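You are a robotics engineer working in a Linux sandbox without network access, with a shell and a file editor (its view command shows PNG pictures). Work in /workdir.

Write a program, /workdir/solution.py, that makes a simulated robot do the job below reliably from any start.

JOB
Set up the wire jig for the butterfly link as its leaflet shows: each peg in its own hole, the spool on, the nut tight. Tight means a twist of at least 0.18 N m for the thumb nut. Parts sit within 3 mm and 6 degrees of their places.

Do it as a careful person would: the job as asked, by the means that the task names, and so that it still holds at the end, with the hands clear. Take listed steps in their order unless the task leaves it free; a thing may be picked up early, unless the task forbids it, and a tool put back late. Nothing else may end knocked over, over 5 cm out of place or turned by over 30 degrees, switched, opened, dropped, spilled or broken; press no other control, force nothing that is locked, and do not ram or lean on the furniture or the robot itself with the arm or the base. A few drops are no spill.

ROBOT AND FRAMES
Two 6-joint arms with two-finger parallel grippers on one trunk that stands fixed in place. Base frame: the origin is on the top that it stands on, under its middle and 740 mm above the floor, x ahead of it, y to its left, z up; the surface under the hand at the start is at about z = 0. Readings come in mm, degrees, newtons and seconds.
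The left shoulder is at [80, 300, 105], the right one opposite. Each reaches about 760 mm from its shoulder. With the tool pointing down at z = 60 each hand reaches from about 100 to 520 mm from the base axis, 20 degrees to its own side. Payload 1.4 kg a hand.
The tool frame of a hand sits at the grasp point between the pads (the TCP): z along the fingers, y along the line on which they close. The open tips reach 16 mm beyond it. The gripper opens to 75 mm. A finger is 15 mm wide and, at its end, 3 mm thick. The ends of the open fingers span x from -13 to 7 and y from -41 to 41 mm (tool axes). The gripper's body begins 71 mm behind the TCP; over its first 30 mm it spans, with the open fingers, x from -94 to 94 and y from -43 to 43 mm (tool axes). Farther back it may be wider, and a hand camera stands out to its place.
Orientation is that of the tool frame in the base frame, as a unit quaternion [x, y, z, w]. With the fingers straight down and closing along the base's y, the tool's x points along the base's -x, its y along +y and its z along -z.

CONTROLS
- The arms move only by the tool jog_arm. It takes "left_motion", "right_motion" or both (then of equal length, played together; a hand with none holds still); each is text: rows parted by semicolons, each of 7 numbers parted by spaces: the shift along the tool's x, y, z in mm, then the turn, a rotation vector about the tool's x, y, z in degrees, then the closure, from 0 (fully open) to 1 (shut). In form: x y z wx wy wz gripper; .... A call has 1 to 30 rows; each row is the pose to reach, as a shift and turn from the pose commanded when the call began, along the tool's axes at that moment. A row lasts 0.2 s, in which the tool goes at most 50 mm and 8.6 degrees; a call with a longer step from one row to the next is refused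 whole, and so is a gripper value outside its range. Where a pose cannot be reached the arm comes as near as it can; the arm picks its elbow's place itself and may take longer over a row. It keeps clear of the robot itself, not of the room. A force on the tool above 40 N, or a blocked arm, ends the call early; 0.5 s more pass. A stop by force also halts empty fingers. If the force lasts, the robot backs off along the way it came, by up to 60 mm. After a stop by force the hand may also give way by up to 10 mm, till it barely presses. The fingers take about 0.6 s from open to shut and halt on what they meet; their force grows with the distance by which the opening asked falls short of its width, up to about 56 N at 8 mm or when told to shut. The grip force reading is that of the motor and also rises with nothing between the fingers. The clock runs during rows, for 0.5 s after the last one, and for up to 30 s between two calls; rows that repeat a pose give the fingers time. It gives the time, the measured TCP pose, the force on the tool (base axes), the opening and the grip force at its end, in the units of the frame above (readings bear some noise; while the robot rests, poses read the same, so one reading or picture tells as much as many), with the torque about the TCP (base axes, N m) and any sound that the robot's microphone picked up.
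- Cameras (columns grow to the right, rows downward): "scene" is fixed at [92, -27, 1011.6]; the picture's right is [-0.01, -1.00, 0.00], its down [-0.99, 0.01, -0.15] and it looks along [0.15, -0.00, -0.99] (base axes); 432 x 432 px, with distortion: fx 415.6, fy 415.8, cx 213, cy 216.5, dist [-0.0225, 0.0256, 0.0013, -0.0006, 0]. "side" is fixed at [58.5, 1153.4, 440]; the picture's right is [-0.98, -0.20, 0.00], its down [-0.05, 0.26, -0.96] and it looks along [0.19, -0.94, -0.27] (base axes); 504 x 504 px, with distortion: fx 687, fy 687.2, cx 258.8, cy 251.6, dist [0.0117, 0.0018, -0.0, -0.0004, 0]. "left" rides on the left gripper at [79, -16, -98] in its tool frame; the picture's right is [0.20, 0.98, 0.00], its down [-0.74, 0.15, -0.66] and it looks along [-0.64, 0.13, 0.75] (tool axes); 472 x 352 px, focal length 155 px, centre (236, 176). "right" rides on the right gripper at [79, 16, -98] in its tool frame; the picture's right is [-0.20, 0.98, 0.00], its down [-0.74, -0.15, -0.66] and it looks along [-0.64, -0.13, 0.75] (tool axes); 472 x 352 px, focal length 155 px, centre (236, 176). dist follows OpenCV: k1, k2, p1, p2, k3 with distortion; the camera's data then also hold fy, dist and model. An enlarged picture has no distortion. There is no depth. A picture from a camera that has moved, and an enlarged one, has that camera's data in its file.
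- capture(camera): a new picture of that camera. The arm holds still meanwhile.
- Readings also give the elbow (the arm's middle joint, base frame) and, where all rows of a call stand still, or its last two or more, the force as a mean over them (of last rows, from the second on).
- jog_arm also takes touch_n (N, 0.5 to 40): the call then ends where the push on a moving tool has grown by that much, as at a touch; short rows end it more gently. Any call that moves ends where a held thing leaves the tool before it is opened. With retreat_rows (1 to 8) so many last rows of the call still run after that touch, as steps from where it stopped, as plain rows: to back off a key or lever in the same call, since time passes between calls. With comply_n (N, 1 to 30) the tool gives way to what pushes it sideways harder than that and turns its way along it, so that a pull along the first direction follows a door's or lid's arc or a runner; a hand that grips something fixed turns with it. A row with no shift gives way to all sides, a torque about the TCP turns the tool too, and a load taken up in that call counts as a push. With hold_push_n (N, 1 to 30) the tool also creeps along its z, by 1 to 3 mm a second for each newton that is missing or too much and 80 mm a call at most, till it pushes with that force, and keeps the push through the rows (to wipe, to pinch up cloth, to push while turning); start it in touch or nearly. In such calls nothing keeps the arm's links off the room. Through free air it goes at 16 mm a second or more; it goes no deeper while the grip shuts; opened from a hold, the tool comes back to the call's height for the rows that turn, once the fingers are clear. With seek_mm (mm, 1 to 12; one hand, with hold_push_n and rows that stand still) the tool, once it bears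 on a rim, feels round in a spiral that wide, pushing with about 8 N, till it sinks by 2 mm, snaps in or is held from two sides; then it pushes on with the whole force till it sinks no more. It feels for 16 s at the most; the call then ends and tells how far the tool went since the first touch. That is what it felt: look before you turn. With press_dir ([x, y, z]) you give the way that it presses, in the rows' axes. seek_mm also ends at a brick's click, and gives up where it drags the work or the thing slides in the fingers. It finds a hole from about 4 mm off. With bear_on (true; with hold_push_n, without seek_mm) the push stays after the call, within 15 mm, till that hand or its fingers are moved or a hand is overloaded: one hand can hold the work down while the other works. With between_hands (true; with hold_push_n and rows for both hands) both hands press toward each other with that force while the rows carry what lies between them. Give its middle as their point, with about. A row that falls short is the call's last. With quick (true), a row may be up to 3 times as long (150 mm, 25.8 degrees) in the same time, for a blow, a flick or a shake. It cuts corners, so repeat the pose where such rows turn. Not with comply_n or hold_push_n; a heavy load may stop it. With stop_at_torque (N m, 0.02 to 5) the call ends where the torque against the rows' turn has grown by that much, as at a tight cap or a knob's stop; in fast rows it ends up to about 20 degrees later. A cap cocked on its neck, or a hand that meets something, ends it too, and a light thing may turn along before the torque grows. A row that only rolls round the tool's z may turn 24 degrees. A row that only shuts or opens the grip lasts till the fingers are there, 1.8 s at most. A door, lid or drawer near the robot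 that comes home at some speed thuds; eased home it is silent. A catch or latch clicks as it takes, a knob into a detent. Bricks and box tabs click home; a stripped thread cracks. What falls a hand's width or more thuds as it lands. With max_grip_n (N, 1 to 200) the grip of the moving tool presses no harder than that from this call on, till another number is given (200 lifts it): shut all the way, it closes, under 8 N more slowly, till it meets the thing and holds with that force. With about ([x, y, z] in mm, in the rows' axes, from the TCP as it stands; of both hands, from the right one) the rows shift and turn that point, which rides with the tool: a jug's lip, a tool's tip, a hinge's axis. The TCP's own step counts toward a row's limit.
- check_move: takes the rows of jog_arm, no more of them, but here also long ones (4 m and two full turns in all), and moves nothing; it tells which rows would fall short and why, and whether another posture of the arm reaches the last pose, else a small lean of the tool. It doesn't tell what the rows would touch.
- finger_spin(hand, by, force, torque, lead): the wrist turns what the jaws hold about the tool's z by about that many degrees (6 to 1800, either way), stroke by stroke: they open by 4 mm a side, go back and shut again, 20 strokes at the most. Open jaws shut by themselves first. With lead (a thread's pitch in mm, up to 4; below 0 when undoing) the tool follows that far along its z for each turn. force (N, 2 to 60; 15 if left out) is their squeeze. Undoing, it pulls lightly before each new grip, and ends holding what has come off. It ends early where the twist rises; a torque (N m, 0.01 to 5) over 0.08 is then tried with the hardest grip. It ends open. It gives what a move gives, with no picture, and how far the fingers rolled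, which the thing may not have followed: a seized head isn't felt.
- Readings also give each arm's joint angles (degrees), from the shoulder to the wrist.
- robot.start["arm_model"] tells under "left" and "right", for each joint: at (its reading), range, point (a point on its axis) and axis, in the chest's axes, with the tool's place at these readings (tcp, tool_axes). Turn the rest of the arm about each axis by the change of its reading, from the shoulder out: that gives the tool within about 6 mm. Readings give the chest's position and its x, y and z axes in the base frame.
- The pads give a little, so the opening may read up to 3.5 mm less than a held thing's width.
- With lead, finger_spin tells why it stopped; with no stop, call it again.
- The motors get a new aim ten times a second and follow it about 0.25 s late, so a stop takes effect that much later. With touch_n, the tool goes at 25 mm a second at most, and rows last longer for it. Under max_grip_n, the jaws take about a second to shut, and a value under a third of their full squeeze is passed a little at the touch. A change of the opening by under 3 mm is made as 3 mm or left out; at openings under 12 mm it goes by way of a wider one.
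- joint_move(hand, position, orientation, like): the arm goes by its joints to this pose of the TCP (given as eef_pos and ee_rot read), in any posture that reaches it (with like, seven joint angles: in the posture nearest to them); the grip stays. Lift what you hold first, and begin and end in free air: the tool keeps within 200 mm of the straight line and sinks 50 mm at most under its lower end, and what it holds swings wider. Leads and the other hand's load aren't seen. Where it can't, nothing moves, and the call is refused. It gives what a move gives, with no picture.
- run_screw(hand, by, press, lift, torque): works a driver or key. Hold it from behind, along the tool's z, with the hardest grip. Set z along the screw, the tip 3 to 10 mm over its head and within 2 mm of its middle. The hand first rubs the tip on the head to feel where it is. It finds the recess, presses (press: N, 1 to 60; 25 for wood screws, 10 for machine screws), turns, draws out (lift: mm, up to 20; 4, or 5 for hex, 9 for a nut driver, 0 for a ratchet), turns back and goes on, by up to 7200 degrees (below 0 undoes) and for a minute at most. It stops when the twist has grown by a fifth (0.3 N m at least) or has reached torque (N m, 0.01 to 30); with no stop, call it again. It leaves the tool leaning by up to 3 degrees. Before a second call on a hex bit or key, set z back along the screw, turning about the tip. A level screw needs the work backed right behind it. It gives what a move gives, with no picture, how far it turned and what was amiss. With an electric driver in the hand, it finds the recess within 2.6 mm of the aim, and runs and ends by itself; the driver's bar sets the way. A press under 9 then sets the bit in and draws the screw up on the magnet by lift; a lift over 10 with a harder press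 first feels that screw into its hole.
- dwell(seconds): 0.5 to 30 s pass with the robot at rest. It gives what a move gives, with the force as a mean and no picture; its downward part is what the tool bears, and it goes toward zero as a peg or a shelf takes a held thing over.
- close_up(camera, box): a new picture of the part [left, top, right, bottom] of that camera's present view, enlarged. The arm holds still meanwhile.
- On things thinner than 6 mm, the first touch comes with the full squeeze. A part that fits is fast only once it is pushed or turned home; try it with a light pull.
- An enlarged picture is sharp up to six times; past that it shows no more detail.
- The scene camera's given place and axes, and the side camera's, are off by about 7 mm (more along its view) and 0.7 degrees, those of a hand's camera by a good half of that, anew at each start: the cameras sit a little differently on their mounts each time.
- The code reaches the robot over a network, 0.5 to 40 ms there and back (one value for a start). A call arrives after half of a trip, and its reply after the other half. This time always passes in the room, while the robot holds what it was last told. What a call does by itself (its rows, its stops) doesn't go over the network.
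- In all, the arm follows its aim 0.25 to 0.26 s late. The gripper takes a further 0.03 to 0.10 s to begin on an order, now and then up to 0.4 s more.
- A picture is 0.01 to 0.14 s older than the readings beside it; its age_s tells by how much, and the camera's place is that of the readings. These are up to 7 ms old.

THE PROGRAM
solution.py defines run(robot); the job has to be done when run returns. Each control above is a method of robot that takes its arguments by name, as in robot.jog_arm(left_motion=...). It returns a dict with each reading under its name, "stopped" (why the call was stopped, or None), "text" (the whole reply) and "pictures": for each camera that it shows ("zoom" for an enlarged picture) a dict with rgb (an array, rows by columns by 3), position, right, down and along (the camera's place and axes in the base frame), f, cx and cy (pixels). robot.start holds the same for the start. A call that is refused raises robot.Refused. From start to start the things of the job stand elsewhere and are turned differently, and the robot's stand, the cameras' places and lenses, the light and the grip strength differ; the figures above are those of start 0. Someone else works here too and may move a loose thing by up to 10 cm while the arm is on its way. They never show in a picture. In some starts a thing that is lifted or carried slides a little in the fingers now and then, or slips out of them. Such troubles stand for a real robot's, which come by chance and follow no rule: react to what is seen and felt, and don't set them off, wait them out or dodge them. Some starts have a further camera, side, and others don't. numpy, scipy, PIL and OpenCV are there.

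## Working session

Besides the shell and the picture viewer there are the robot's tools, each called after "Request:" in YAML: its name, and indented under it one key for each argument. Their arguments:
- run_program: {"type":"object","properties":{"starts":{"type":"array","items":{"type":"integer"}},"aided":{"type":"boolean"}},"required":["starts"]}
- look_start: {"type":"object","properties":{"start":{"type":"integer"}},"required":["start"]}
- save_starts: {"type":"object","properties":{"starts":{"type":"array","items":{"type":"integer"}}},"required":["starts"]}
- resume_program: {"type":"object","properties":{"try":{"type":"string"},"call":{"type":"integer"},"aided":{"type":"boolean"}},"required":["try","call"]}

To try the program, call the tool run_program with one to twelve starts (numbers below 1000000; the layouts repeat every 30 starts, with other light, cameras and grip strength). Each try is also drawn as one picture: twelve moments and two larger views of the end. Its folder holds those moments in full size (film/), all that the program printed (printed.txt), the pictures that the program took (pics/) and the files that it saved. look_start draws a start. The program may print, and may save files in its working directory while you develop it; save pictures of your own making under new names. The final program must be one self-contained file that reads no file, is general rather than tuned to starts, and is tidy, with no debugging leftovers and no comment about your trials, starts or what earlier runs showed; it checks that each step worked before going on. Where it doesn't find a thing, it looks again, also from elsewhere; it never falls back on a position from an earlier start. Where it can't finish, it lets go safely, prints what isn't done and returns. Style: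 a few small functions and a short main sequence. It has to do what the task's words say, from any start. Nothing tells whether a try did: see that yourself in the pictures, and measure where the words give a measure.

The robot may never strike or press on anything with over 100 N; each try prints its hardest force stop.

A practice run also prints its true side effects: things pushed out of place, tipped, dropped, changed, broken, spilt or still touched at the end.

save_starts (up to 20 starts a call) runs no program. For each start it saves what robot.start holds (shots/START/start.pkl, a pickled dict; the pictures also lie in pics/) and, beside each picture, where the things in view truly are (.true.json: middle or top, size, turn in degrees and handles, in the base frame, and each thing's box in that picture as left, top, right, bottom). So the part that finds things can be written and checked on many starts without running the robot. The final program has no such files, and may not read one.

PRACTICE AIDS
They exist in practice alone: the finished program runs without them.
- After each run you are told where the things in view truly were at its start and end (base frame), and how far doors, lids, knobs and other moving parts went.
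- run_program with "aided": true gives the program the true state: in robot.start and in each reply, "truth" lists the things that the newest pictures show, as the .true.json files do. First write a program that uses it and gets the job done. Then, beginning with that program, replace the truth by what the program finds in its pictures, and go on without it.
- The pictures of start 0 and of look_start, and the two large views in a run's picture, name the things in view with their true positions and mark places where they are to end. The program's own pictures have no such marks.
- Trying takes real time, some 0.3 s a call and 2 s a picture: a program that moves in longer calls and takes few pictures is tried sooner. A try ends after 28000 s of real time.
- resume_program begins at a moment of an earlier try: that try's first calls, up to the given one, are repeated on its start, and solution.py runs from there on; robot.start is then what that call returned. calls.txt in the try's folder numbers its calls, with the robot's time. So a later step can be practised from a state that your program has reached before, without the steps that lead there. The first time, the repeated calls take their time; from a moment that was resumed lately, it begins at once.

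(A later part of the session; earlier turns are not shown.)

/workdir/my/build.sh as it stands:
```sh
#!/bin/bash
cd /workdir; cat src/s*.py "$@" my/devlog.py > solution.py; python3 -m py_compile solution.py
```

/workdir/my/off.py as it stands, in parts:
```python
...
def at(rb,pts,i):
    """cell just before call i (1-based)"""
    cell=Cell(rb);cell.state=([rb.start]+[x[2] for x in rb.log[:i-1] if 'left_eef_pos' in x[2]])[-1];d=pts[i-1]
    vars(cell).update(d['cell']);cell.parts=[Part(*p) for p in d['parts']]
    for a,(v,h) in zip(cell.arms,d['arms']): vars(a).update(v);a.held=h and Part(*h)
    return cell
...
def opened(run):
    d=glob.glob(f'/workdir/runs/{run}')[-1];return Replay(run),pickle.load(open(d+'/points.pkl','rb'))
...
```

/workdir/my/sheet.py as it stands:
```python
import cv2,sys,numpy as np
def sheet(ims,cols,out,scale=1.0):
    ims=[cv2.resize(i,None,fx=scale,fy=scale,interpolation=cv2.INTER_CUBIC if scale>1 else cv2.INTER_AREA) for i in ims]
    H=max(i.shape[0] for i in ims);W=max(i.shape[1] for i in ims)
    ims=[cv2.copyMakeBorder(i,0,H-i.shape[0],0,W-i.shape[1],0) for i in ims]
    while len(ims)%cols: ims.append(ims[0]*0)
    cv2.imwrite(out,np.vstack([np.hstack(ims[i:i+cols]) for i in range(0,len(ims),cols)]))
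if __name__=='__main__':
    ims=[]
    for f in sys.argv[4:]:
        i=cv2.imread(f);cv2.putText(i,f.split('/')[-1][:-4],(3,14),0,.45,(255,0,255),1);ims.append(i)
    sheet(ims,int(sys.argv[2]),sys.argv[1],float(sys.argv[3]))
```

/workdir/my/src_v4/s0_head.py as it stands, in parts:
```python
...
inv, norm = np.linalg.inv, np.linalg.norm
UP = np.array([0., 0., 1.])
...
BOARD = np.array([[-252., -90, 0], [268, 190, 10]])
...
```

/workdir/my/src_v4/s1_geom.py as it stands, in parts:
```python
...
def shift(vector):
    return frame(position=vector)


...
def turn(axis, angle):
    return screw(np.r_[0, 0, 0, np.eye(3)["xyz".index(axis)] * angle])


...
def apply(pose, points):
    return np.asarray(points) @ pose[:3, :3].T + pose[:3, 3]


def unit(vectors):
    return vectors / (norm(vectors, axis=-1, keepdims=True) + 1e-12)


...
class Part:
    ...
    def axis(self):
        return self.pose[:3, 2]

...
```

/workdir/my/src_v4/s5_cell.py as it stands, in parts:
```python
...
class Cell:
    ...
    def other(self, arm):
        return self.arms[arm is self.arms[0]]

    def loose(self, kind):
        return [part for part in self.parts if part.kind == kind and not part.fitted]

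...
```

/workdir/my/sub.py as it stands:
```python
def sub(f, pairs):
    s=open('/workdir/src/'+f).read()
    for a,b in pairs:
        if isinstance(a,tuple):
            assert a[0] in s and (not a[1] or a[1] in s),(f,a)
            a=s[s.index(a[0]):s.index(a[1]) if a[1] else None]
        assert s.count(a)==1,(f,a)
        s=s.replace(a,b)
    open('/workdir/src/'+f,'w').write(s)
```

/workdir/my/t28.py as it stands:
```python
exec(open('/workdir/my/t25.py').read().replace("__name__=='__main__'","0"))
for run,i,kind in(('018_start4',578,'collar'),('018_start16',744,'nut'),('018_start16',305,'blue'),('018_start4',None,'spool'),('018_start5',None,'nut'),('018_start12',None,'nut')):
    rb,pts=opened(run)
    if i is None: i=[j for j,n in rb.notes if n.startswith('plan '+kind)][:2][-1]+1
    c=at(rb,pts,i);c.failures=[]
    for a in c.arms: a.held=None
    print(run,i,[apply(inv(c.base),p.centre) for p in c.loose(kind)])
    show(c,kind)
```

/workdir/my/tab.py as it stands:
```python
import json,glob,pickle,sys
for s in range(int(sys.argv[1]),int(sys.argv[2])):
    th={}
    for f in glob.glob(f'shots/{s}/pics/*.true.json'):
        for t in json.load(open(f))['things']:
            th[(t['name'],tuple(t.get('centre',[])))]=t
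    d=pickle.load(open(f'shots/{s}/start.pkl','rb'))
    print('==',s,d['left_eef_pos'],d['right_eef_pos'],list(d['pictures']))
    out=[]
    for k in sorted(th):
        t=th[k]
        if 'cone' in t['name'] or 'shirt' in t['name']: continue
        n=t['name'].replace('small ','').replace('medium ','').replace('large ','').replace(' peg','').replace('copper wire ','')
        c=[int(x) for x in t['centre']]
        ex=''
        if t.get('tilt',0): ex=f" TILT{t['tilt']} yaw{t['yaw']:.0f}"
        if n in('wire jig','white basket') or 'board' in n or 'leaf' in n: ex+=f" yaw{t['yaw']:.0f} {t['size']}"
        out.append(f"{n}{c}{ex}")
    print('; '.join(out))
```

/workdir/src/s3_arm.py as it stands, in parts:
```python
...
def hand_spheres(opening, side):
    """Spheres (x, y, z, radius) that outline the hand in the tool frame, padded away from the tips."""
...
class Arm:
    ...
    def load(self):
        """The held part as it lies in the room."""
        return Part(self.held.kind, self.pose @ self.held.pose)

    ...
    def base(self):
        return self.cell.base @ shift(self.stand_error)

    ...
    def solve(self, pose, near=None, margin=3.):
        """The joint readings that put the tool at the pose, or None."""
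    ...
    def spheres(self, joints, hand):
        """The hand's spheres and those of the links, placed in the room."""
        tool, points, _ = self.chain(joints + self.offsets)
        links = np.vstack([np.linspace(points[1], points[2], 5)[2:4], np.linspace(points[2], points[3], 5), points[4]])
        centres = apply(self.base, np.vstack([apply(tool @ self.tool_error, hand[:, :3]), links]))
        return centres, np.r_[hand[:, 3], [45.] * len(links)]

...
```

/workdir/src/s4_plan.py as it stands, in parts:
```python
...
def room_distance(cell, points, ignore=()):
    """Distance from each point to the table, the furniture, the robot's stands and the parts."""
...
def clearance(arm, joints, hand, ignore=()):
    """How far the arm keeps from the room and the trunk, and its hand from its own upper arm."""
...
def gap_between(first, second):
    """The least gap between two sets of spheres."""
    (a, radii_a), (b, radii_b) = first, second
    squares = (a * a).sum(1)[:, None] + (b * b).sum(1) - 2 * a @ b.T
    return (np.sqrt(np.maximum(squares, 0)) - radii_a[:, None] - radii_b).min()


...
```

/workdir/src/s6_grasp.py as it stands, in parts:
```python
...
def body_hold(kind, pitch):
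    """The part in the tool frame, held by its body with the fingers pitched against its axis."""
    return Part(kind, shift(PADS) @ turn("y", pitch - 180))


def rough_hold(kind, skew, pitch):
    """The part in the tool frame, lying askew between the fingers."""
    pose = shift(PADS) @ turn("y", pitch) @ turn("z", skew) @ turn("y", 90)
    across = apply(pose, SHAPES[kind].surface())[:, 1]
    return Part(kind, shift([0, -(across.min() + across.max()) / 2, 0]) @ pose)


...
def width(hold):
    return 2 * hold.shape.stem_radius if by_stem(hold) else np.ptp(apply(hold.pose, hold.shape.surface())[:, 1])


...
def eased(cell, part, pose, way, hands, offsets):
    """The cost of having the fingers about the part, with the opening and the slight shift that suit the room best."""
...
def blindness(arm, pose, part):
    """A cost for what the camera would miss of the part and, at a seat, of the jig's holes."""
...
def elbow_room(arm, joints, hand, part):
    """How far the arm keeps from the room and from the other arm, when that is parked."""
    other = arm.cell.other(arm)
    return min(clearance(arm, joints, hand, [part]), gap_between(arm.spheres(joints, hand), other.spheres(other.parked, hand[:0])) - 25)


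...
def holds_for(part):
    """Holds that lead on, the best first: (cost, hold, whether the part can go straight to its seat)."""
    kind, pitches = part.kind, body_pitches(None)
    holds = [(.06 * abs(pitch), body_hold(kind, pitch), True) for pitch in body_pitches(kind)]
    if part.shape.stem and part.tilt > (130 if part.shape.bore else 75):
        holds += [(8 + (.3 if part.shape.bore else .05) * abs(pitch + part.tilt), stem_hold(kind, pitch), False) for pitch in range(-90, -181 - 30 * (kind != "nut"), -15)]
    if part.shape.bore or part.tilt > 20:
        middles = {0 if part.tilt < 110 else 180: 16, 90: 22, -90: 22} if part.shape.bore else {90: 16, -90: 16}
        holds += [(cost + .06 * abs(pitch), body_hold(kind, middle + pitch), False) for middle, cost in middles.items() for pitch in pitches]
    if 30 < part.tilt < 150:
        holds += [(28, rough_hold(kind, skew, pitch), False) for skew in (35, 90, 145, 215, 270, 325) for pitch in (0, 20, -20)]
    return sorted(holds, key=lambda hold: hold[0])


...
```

```bash
cd /workdir && cat > my/t29.py <<'EOF'
exec(open('/workdir/my/off.py').read())
def why(c,part,top=14):
    rows=[]
    for cost0,hold,direct in holds_for(part):
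      for arm in c.arms:
        hands = {width(hold) + play: hand_spheres(width(hold) + play, arm.side) for play in (13,8)}
        for angle in range(0,360,15):
            pose = part.pose @ turn("z", angle) @ inv(hold.pose)
            if pose[2,2]>-.6: continue
            way, offsets = unit(UP - pose[:3, 1] * pose[2, 1]), [(0, 0), (2, 0), (4, 0), (2, 3.5 * np.sign(pose[2, 0]))]
            cost, opening, pose = eased(c, part, pose, way, hands, offsets)
            j=arm.solve(pose)
            if j is None: continue
            r=arm.solve(shift(40*way)@pose,j)
            if r is None: continue
            h=hands[opening];o=c.other(arm);hb=h[h[:,2]<-70]
            def parts(j,h):
                ce,ra=arm.spheres(j,h)
                return [(room_distance(c,ce,[part])-ra).min(),clearance(arm,j,h,[part]),gap_between((ce,ra),o.spheres(o.parked,h[:0]))-25]
            a,b=parts(j,hb),parts(r,h);room=min(min(a),min(b)-3)
            rows.append((cost0+cost+np.exp(1-room/3)+blindness(arm,pose,part),arm.name,round(cost0,1),round(cost,1),pose[:3,2]@c.base[:3,:3],pose[:3,0]@c.base[:3,:3],np.round(a),np.round(b),j.round()))
    for nm in('left','right'):
        for r in [r for r in sorted(rows,key=lambda r:r[0]) if r[1]==nm][:top//2]: print(round(r[0],1),*r[1:])
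if __name__=='__main__':
  for run,i,kind in(('018_start4',578,'collar'),('018_start16',744,'nut')):
    rb,pts=opened(run);c=at(rb,pts,i);c.failures=[]
    for a in c.arms: a.held=None
    p=c.loose(kind)[0];print(apply(inv(c.base),p.centre),p.axis@c.base[:3,:3],[apply(inv(c.base),a.foot) for a in c.arms],c.arms[0].limits.T)
    why(c,p)
EOF
python3 my/t29.py; python3 my/tab.py 4 5 | cut -c1-900
```

```text
[138.84 250.52  13.  ] [-0.43  0.5   0.75] [array([ 67.75, 301.47,  66.27]), array([  57.48, -303.14,   63.42])] [[-148.  -88.    2.  -88.    2. -118.]
 [ 173.  118.  175.   88.  178.  118.]]
1004.4 left 23.2 8.0 [-0.49  0.19 -0.85] [-0.63  0.6   0.49] [  6. -18. 360.] [ 22. -12. 364.] [ 30.   8. 134.  67.  84. -13.]
1236.6 left 28 1208.6 [-0.31  0.44 -0.84] [0.04 0.89 0.46] [ 13.  13. 281.] [ 22.  22. 282.] [ 53.   8. 134.  68.  90. -36.]
1560.7 left 28 1532.7 [-0.39  0.37 -0.84] [-0.89  0.09  0.46] [ 13.  13. 350.] [ 23.  23. 328.] [ 34.   9. 133.  68.  94.  23.]
1743.3 left 28 1715.3 [-0.49  0.27 -0.83] [-0.09  0.93  0.36] [ 15.  15. 331.] [ 24.  24. 341.] [ 39.   8. 134.  70.  83. -43.]
1743.6 left 28 1715.5 [-0.19  0.53 -0.83] [-0.91  0.23  0.36] [ 15.  15. 306.] [ 22.  22. 279.] [ 47.   7. 135.  68. 101.  30.]
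2328.9 left 23.2 2171.1 [-0.61 -0.01 -0.79] [-0.68  0.52  0.52] [ -0. -12. 386.] [  5.  -5. 389.] [ 18.  13. 132.  69.  77. -19.]
3212.0 left 28 3184.0 [-0.63  0.07 -0.77] [-0.23  0.93  0.27] [ 11.  11. 368.] [ 21.  21. 378.] [ 27.  12. 132.  71.  75. -50.]
314.2 right 28 286.1 [-0.49  0.57 -0.66] [-0.76 -0.65 -0.  ] [15. 15. 94.] [ 19.  19. 100.] [66. 57. 59. 38. 46. 36.]
481.4 right 28 453.4 [-0.42  0.63 -0.65] [-0.8  -0.6  -0.06] [15. 15. 90.] [19. 19. 97.] [67. 51. 70. 27. 49. 40.]
502.3 right 28 474.3 [-0.28  0.72 -0.63] [-0.86 -0.48 -0.17] [15. 15. 85.] [20. 20. 92.] [68. 43. 87.  9. 57. 46.]
543.0 right 28 515.0 [-0.35  0.68 -0.65] [-0.83 -0.54 -0.11] [16. 16. 88.] [20. 20. 94.] [67. 46. 79. 18. 53. 43.]
543.7 right 28 515.7 [-0.2   0.76 -0.62] [-0.88 -0.42 -0.22] [14. 14. 83.] [19. 19. 89.] [69. 40. 93.  2. 62. 49.]
561.7 right 28 533.7 [-0.56  0.51 -0.65] [-0.71 -0.7   0.06] [12. 12. 97.] [ 20.  20. 103.] [65. 64. 45. 51. 43. 31.]
689.2 right 28 645.6 [-0.28  0.72 -0.63] [-0.14 -0.68 -0.72] [-1. -1. 42.] [21. 21. 36.] [72. 41. 84. 12. 60. -5.]
[125.74 239.75  12.5 ] [-0.17  0.74  0.65] [array([ 84.69, 299.24,  64.7 ]), array([  65.82, -303.69,   64.95])] [[-148.  -88.    2.  -88.    2. -118.]
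 [ 173.  118.  175.   88.  178.  118.]]
45.5 left 28 11.9 [-0.38  0.3  -0.88] [-0.76  0.44  0.48] [  4.  -2. 326.] [  3.   3. 316.] [ 43.   1. 138.  63.  87.  13.]
58.4 left 28 28.8 [-0.04  0.41 -0.91] [0.43 0.83 0.35] [  8.   8. 221.] [  5.   5. 213.] [ 80.  -6. 141.  63.  92. -33.]
60.2 left 28 18.6 [ 0.21  0.43 -0.88] [0.48 0.73 0.48] [  4.  -2. 204.] [ -2.  -2. 193.] [ 95.  -4. 143.  62.  99. -23.]
98.7 left 28 70.3 [-0.28  0.34 -0.9 ] [0.34 0.91 0.24] [ 14.  14. 258.] [  8.   8. 256.] [ 63.  -5. 140.  65.  84. -44.]
100.5 left 28 68.1 [-0.14  0.38 -0.91] [-0.75  0.55  0.35] [ -1.  -1. 277.] [  8.   8. 261.] [ 57.  -4. 139.  63.  95.  21.]
113.3 left 28 71.6 [ 0.1   0.43 -0.9 ] [-0.71  0.67  0.24] [ -1.  -1. 239.] [  7.   7. 215.] [ 72.  -8. 141.  63. 103.  31.]
228.3 left 28 200.2 [-0.5   0.23 -0.83] [0.22 0.97 0.14] [ 20.  20. 303.] [ 14.  14. 310.] [ 49.   0. 138.  67.  77. -53.]
65.8 right 28 30.9 [-0.39  0.55 -0.74] [-0.38 -0.83 -0.42] [11. 11. 49.] [15. 15. 47.] [73. 50. 63. 36. 58.  6.]
115.2 right 28 74.3 [-0.15  0.63 -0.76] [-0.42 -0.74 -0.53] [-1. -1. 25.] [11. 11. 21.] [77. 40. 80. 21. 75. 13.]
245.6 right 28 217.6 [-0.15  0.63 -0.76] [ 0.97  0.23 -0.  ] [27. 11. 17.] [22. 14. 32.] [  84.   31.  102.    7.   78. -107.]
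245.6 right 28 217.6 [-0.15  0.63 -0.76] [-0.97 -0.23 -0.  ] [28. 28. 49.] [22. 22. 51.] [74. 38. 89. 15. 72. 64.]
341.2 right 28 312.3 [ 0.11  0.67 -0.74] [-0.98 -0.06 -0.2 ] [25. 25. 37.] [20. 20. 43.] [79. 33. 98.  5. 89. 69.]
363.9 right 28 335.9 [-0.23  0.61 -0.76] [ 0.96  0.28 -0.07] [28. 21. 23.] [22. 22. 32.] [  82.   31.  100.   10.   72. -109.]
364.0 right 28 336.0 [-0.06  0.65 -0.76] [-0.98 -0.17 -0.07] [28. 28. 52.] [22. 22. 48.] [75. 36. 93. 11. 78. 66.]
== 4 [309.2, 296.0, 181.0] [399.7, -296.7, 130.5] ['scene', 'right', 'left', 'side']
brake collar[140, 244, 13] TILT44 yaw153; spool[228, 221, 25]; yellow[260, 148, 25]; yellow[293, -282, 15]; red[404, -44, 25]; red[509, -86, 25]; blue[126, -71, 15]; blue[248, -244, 15]; blue[256, -166, 25]; blue[366, -14, 25]; thumb nut[65, 112, 17]; white basket[621, -408, 43] yaw40 [300.0, 240.0, 85.0]; wire jig leaflet[485, 171, 133] yaw-50 [420.0, 193.0, 265.0]
```

```bash
cd /workdir && cat > /tmp/t.py <<'EOF'
exec(open('/workdir/my/off.py').read())
rb,pts=opened('018_start4');c=at(rb,pts,578);c.failures=[]
for a in c.arms: a.held=None
part=c.loose('collar')[0]
print(apply(inv(c.base),[[x,y,0] for x in BOARD[:,0] for y in BOARD[:,1]]))
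for arm in c.arms:
  for pitch in range(-100,101,10):
    hold=body_hold('collar',pitch)
    hands = {width(hold) + play: hand_spheres(width(hold) + play, arm.side) for play in (13,8)}
    for angle in (0,180):
        pose = part.pose @ turn("z", angle) @ inv(hold.pose)
        if pose[2,2]>-.6: continue
        way, offsets = unit(UP - pose[:3, 1] * pose[2, 1]), [(0, 0), (2, 0), (4, 0), (2, 3.5 * np.sign(pose[2, 0]))]
        cost, opening, pose = eased(c, part, pose, way, hands, offsets)
        j=arm.solve(pose);r=None if j is None else arm.solve(shift(40*way)@pose,j)
        h=hands[opening];g=room_distance(c,apply(pose,h[:,:3]),[part])-h[:,3]
        print(arm.name,pitch,angle,pose[:3,2]@c.base[:3,:3],pose[:3,0]@c.base[:3,:3],round(cost,1),round(g.min()),h[g.argmin()],None if j is None else j.round(),None if r is None else round(elbow_room(arm,r,h,part)))
EOF
python3 /tmp/t.py
```

```text
[[  -7.31  115.23    0.  ]
 [ 206.63  295.87    0.  ]
 [ 328.17 -282.08    0.  ]
 [ 542.1  -101.44    0.  ]]
left -90 180 [-0.49  0.57 -0.66] [-0.43  0.5   0.75] 357252496190.8 -24 [-97.   -21.5  -50.     3.96] [ 44.  28. 125.  73.  92.  -5.] -1
left -80 180 [-0.41  0.48 -0.78] [-0.51  0.59  0.63] 4693.6 -6 [-97.   -21.5  -50.     3.96] [ 44.  17. 130.  70.  92.  -6.] -7
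left -70 180 [-0.32  0.37 -0.87] [-0.57  0.66  0.49] 2.5 4 [ -9.7  -26.    10.     0.36] [ 43.   5. 135.  66.  91.  -7.] -15
left -60 180 [-0.21  0.25 -0.95] [-0.62  0.72  0.33] 167.8 -2 [  93.  -16. -108.   23.] [ 42.  -6. 139.  63.  91.  -8.] -22
left -50 180 [-0.1   0.12 -0.99] [-0.64  0.75  0.16] 354233892.5 -17 [  93.  -16. -108.   23.] [ 41. -18. 145.  60.  90.  -9.] -33
left -40 180 [ 0.01 -0.01 -1.  ] [-0.65  0.76 -0.02] 790977690822073.8 -32 [  93.  -16. -108.   23.] [ 39. -31. 149.  59.  89. -11.] -42
left -30 180 [ 0.12 -0.14 -0.98] [-0.64  0.74 -0.19] 2.7194460946353822e+22 -49 [  93.  -16. -108.   23.] [ 36. -45. 154.  59.  86. -14.] -44
left -20 180 [ 0.23 -0.27 -0.93] [-0.61  0.71 -0.36] 8.478124336356641e+20 -45 [  65.   -12.  -112.2   12. ] [ 30. -61. 157.  61.  82. -19.] -34
left -10 0 [ 0.51 -0.59 -0.63] [ 0.41 -0.48  0.78] 1.9047633892315438e+18 -39 [-55.    19.75 -73.    16.  ] [-117.    5.  165.   58.   78.    7.] -52
left -10 180 [ 0.34 -0.39 -0.86] [-0.56  0.65 -0.51] 2.96498329526783e+21 -47 [  45.   -12.  -114.6   12. ] [ 16. -75. 160.  67.  72. -31.] -28
left 0 0 [ 0.43 -0.5  -0.75] [ 0.49 -0.57  0.66] 2.3126960225833965e+22 -49 [ -43.    0. -105.   36.] [-114.  -17.  167.   68.   77.   12.] -59
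left 0 180 [ 0.43 -0.5  -0.75] [-0.49  0.57 -0.66] 1.9361413266323847e+21 -46 [  25.  -12. -117.   12.] [-36. -72. 161.  84.  48. -85.] None
left 10 0 [ 0.34 -0.39 -0.86] [ 0.56 -0.65  0.51] 1.6156847555577362e+30 -67 [ -43.    0. -105.   36.] [-106.  -38.  166.   79.   76.   20.] None
left 10 180 [ 0.51 -0.59 -0.63] [-0.41  0.48 -0.78] 1.9738798025543246e+25 -56 [ -43.    0. -105.   36.] None None
left 20 0 [ 0.23 -0.27 -0.93] [ 0.61 -0.71  0.36] 1.9255877056211987e+31 -69 [ -43.    0. -105.   36.] None None
left 30 0 [ 0.12 -0.14 -0.98] [ 0.64 -0.74  0.19] 4.786048079161611e+25 -56 [ -43.    0. -105.   36.] [-21. -70. 160.  84.  79. 109.] None
left 40 0 [ 0.01 -0.01 -1.  ] [ 0.65 -0.76  0.02] 1.0103980566430777e+24 -53 [-82.    19.75 -73.    16.  ] None None
left 50 0 [-0.1   0.12 -0.99] [ 0.64 -0.75 -0.16] 1.5935025073055093e+21 -46 [-82.    19.75 -73.    16.  ] None None
left 60 0 [-0.21  0.25 -0.95] [ 0.62 -0.72 -0.33] 6.214291825595532e+18 -41 [-97.    21.5  -50.     3.96] None None
left 70 0 [-0.32  0.37 -0.87] [ 0.57 -0.66 -0.49] 67054675288894.9 -29 [-97.    21.5  -50.     3.96] None None
left 80 0 [-0.41  0.48 -0.78] [ 0.51 -0.59 -0.63] 644050.5 -11 [-97.    21.5  -50.     3.96] None None
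left 90 0 [-0.49  0.57 -0.66] [ 0.43 -0.5  -0.75] 1013464.6 -11 [  93.  -16. -108.   23.] None None
right -90 180 [-0.49  0.57 -0.66] [-0.43  0.5   0.75] 357252496190.8 -24 [-97.   -21.5  -50.     3.96] None None
right -80 180 [-0.41  0.48 -0.78] [-0.51  0.59  0.63] 4693.6 -6 [-97.   -21.5  -50.     3.96] None None
right -70 180 [-0.32  0.37 -0.87] [-0.57  0.66  0.49] 2.5 4 [ -9.7  -26.    10.     0.36] None None
right -60 180 [-0.21  0.25 -0.95] [-0.62  0.72  0.33] 167.8 -2 [  93.   16. -108.   23.] None None
right -50 180 [-0.1   0.12 -0.99] [-0.64  0.75  0.16] 354233891.9 -17 [  93.   16. -108.   23.] None None
right -40 180 [ 0.01 -0.01 -1.  ] [-0.65  0.76 -0.02] 790977690822070.6 -32 [  93.   16. -108.   23.] None None
right -30 180 [ 0.12 -0.14 -0.98] [-0.64  0.74 -0.19] 696262572055708.2 -31 [  93.   16. -108.   23.] None None
right -20 180 [ 0.23 -0.27 -0.93] [-0.61  0.71 -0.36] 1.17896647903126e+16 -34 [  45.    12.  -114.6   12. ] None None
right -10 0 [ 0.51 -0.59 -0.63] [ 0.41 -0.48  0.78] 1.068605932034301e+23 -50 [   5.    12.  -119.4   12. ] None None
right -10 180 [ 0.34 -0.39 -0.86] [-0.56  0.65 -0.51] 1.1387615402010556e+16 -34 [  25.   12. -117.   12.] None None
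right 0 0 [ 0.43 -0.5  -0.75] [ 0.49 -0.57  0.66] 2.3126960225833965e+22 -49 [ -43.    0. -105.   36.] None None
right 0 180 [ 0.43 -0.5  -0.75] [-0.49  0.57 -0.66] 5.225387157727878e+20 -45 [ -43.    0. -105.   36.] None None
right 10 0 [ 0.34 -0.39 -0.86] [ 0.56 -0.65  0.51] 1.6156847555577362e+30 -67 [ -43.    0. -105.   36.] None None
right 10 180 [ 0.51 -0.59 -0.63] [-0.41  0.48 -0.78] 1.9738798025543246e+25 -56 [ -43.    0. -105.   36.] None None
right 20 0 [ 0.23 -0.27 -0.93] [ 0.61 -0.71  0.36] 1.9255877056211987e+31 -69 [ -43.    0. -105.   36.] None None
right 30 0 [ 0.12 -0.14 -0.98] [ 0.64 -0.74  0.19] 4.786048079161611e+25 -56 [ -43.    0. -105.   36.] None None
right 40 0 [ 0.01 -0.01 -1.  ] [ 0.65 -0.76  0.02] 1.0103980566430777e+24 -53 [-82.    19.75 -73.    16.  ] None None
right 50 0 [-0.1   0.12 -0.99] [ 0.64 -0.75 -0.16] 1.5935025073055093e+21 -46 [-82.    19.75 -73.    16.  ] None None
right 60 0 [-0.21  0.25 -0.95] [ 0.62 -0.72 -0.33] 6.214291825595532e+18 -41 [-97.    21.5  -50.     3.96] None None
right 70 0 [-0.32  0.37 -0.87] [ 0.57 -0.66 -0.49] 67054675288894.9 -29 [-97.    21.5  -50.     3.96] [ 77.  64.  31.  67.  66. -51.] None
right 80 0 [-0.41  0.48 -0.78] [ 0.51 -0.59 -0.63] 644050.5 -11 [-97.    21.5  -50.     3.96] [ 74.  53.  55.  48.  57. -50.] -6
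right 90 0 [-0.49  0.57 -0.66] [ 0.43 -0.5  -0.75] 1013464.6 -11 [  93.   16. -108.   23.] [ 71.  47.  70.  32.  49. -48.] 6
```

```bash
cd /workdir && cat > /tmp/t.py <<'EOF'
exec(open('/workdir/my/t29.py').read().replace("__name__=='__main__'","0"))
def holds_for(part): return [(skew/100+pitch/1e5,rough_hold(part.kind,skew,pitch),False) for skew in range(0,360,10) for pitch in range(-50,51,10)]
for run,i,kind in(('018_start4',578,'collar'),('018_start16',744,'nut')):
    rb,pts=opened(run);c=at(rb,pts,i);c.failures=[]
    for a in c.arms: a.held=None
    why(c,c.loose(kind)[0])
EOF
python3 /tmp/t.py; cat > /tmp/u.py <<'EOF'
import json,glob,numpy as np
for s in range(20):
    th={}
    for f in glob.glob(f'/workdir/shots/{s}/pics/*.true.json'):
        for t in json.load(open(f))['things']: th[(t['name'],tuple(t.get('centre',[])))]=t
    out=[]
    for t in th.values():
        if not any(k in t['name'] for k in('peg','spool','collar','nut')) or 'cone' in t['name'] or 'rack' in t['name']: continue
        c=np.array(t['centre']);d=min(np.hypot(c[0]-60,abs(c[1])-300),999);p=np.hypot(*c[:2])
        if d<135 or p<130 or (t.get('tilt',0) and 'peg' not in t['name']): out.append(f"{t['name'].split()[-1]}{c.round().astype(int).tolist()} t{t.get('tilt',0)} stand{d:.0f} pole{p:.0f}")
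    print(s,'; '.join(out))
EOF
python3 /tmp/u.py
```

```text
4.8 left 0.3 2.8 [-0.31 -0.19 -0.93] [-0.91 -0.2   0.35] [  1.   1. 386.] [  7.   7. 378.] [  2. -10. 144.  62.  77.  12.]
6.3 left 0.3 5.6 [-0.38 -0.04 -0.92] [-0.92 -0.04  0.38] [  6.   6. 383.] [ 14.  14. 372.] [ 12.  -4. 140.  63.  81.  13.]
15.3 left 0.4 14.6 [-0.35 -0.07 -0.93] [-0.88 -0.31  0.36] [  7.   7. 365.] [ 13.  13. 351.] [  8.  -8. 142.  63.  82.  24.]
18.5 left 3.3 12.8 [ 0.1   0.37 -0.92] [0.18 0.91 0.38] [  0.   0. 243.] [  4.   4. 235.] [ 73. -10. 145.  63. 100. -27.]
20.8 left 3.3 7.1 [ 0.13  0.52 -0.84] [0.16 0.83 0.54] [  6.  -4. 219.] [  6.  -0. 207.] [ 76.   2. 141.  64. 103. -22.]
27.5 left 3.2 23.7 [ 0.19  0.48 -0.86] [0.41 0.76 0.51] [  8.   8. 218.] [  7.   7. 207.] [ 83.  -2. 144.  64. 103. -32.]
27.6 left 0.3 24.6 [-0.25  0.13 -0.96] [-0.96  0.11  0.26] [  0.   0. 372.] [ 19.  19. 358.] [ 26. -10. 141.  63.  89.  17.]
258.8 right 0.2 29.0 [-0.42  0.29 -0.86] [-0.8   0.32  0.5 ] [7. 7. 4.] [ 20.  20. -10.] [68. 66. 35. 71. 58. 93.]
287.1 right 0.9 286.1 [-0.49  0.57 -0.66] [-0.76 -0.65  0.  ] [15. 15. 94.] [ 19.  19. 100.] [66. 57. 59. 38. 46. 36.]
287.1 right 0.9 286.1 [-0.49  0.57 -0.66] [-0.76 -0.65 -0.  ] [15. 15. 94.] [ 19.  19. 100.] [66. 57. 59. 38. 46. 36.]
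287.1 right 0.9 286.1 [-0.49  0.57 -0.66] [-0.76 -0.65  0.  ] [15. 15. 94.] [ 19.  19. 100.] [66. 57. 59. 38. 46. 36.]
319.4 right 1.5 303.9 [-0.49  0.57 -0.66] [-0.01 -0.76 -0.65] [-1. -1. 50.] [23. 23. 47.] [ 70.  53.  60.  38.  48. -20.]
363.4 right 1.3 359.2 [ 0.    0.4  -0.92] [-0.53 -0.77 -0.34] [-0. -0. 20.] [11. 11. 25.] [77. 59. 40. 58. 84. 20.]
454.3 right 0.9 453.4 [-0.42  0.63 -0.65] [-0.8  -0.6  -0.06] [15. 15. 90.] [19. 19. 97.] [67. 51. 70. 27. 49. 40.]
16.3 left 0.4 7.8 [-0.43  0.16 -0.89] [-0.84  0.3   0.46] [  4.   1. 357.] [ -0.  -0. 354.] [ 33.  -2. 140.  62.  84.  14.]
16.3 left 3.3 9.8 [-0.5  -0.11 -0.86] [-0.02  0.99 -0.12] [  2.   2. 356.] [ 14.  14. 348.] [ 32. -12. 143.  66.  69. -61.]
19.5 left 0.4 16.4 [-0.36  0.32 -0.87] [-0.8   0.37  0.47] [  8.   8. 324.] [  3.   3. 310.] [ 44.   1. 138.  63.  89.  18.]
23.3 left 3.3 19.8 [-0.49  0.06 -0.87] [0.07 1.   0.03] [  9.   9. 333.] [ 11.  11. 340.] [ 41.  -7. 141.  66.  74. -54.]
23.6 left 3.4 17.5 [-0.58 -0.06 -0.81] [-0.22  0.97  0.08] [ 10.  10. 361.] [ 14.  14. 362.] [ 30.  -1. 139.  66.  70. -49.]
24.5 left 0.4 3.9 [-0.47 -0.   -0.88] [-0.87  0.19  0.46] [  4.  -4. 380.] [ -3.  -3. 377.] [ 22.  -3. 141.  62.  79.  11.]
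25.9 left 3.3 15.6 [-0.01  0.4  -0.92] [0.36 0.86 0.37] [  2.   2. 225.] [  0.   0. 218.] [ 80.  -8. 142.  63.  93. -28.]
24.5 right 1.6 10.3 [-0.36  0.69 -0.63] [-0.21 -0.72 -0.66] [ 5.  5. 30.] [ 9.  9. 26.] [74. 41. 84. 13. 58. -2.]
27.6 right 1.5 13.6 [-0.09  0.75 -0.65] [-0.36 -0.64 -0.68] [ 5.  5. 21.] [ 8.  8. 12.] [78. 34. 95.  2. 77. 11.]
29.8 right 1.5 20.1 [-0.39  0.55 -0.74] [-0.3  -0.83 -0.46] [ 5.  5. 42.] [12. 12. 40.] [74. 50. 63. 36. 59.  1.]
31.4 right 1.3 25.8 [-0.    0.57 -0.82] [-0.65 -0.63 -0.43] [1. 1. 8.] [13. 13. 20.] [79. 41. 75. 28. 85. 29.]
32.6 right 1.4 23.8 [-0.15  0.63 -0.76] [-0.49 -0.71 -0.5 ] [ 5.  5. 29.] [12. 12. 28.] [77. 41. 79. 22. 74. 17.]
47.7 right 1.4 40.6 [-0.23  0.5  -0.84] [-0.46 -0.81 -0.36] [ 1.  1. 33.] [14. 14. 28.] [76. 50. 60. 42. 71. 13.]
49.1 right 1.4 41.7 [-0.39  0.55 -0.74] [-0.45 -0.81 -0.37] [17. 17. 54.] [18. 18. 52.] [73. 50. 63. 36. 58. 11.]
0 
1 
2 
3 collar[170, 28, 13] t41 stand293 pole172; nut[141, 129, 11] t59 stand189 pole191
4 collar[140, 244, 13] t44 stand98 pole281; nut[65, 112, 17] t0 stand188 pole129
5 nut[-10, 87, 7] t180 stand224 pole88
6 
7 
8 
9 collar[190, 270, 11] t32 stand133 pole330; nut[230, 401, 11] t47 stand198 pole462
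10 
11 peg[150, -227, 15] t0 stand116 pole272
12 collar[170, 60, 9] t21 stand264 pole180; nut[140, 197, 9] t24 stand130 pole242
13 collar[335, 323, 9] t21 stand276 pole465
14 nut[196, 354, 11] t56 stand146 pole405
15 
16 nut[129, 231, 12] t53 stand98 pole265
17 
18 nut[137, 207, 17] t0 stand121 pole248
19 peg[150, -219, 15] t0 stand121 pole265
```

```bash
cd /workdir && cat > /tmp/e.py <<'EOF'
exec(open('/workdir/my/sub.py').read())
sub('s6_grasp.py',[
('''        holds += [(28, rough_hold(kind, skew, pitch), False) for skew in (35, 90, 145, 215, 270, 325) for pitch in (0, 20, -20)]
''','''        holds += [(27 + .03 * abs(skew), rough_hold(kind, middle + skew, pitch), False)
                  for middle, skew, pitch in itertools.product((0, 180), (20, -20, 30, -30, 40, -40, 90), (0, 20, -20, 40, -40))]
''')])
EOF
python3 /tmp/e.py; python3 my/t28.py 2>&1 | head -12
```

```text
018_start4 578 [array([138.84, 250.52,  13.  ])]
plan collar [-261.08  108.95   13.  ] 41 left cost 34.07977596579262 6.179775965792621 hold [-1.02 -0.   15.7 ] [ 0.66  0.5  -0.56] open 37.88076211353316 [ 12.21  -9.39 134.16  74.42  81.51  12.24]
   tool z [-0.21 -0.32 -0.92] x [-0.57 -0.73  0.38] blind 0.0 t 5.0
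   seat inf None
   rest [-65. 110.  21.] [-0.43 -0.25  0.87] 3.57742636075569 10.3
018_start16 744 [array([125.74, 239.75,  12.5 ])]
plan nut [-269.29  -65.96   12.5 ] 50 left cost 43.4107708078123 15.510770807812298 hold [ 1.05  0.   15.96] [ 0.66 -0.5  -0.56] open 34.46307065990918 [ 28.73 -11.45 133.6   75.63  69.83 -63.98]
   tool z [-0.01 -0.51 -0.86] x [-0.97  0.21 -0.12] blind 1.7 t 1.7
   seat inf None
   rest [-80.  110.   21.5] [0.5  0.   0.87] 1.7872865490870986 3.6
018_start16 305 [array([ 330.35, -319.51,    7.  ])]
plan blue [322.5    0.53   7.  ] 90 right cost 16.50000359866388 7.374601114107282 hold [18.42  0.   12.5 ] [ 1. -0. -0.] open 19.0 [  9.84  -2.57 121.38  59.35  90.66 -98.59]
```

```bash
cd /workdir && my/build.sh && rm -rf runs/01[0-4]_*/pics runs/015*/pics
```

```text
(no output)
```

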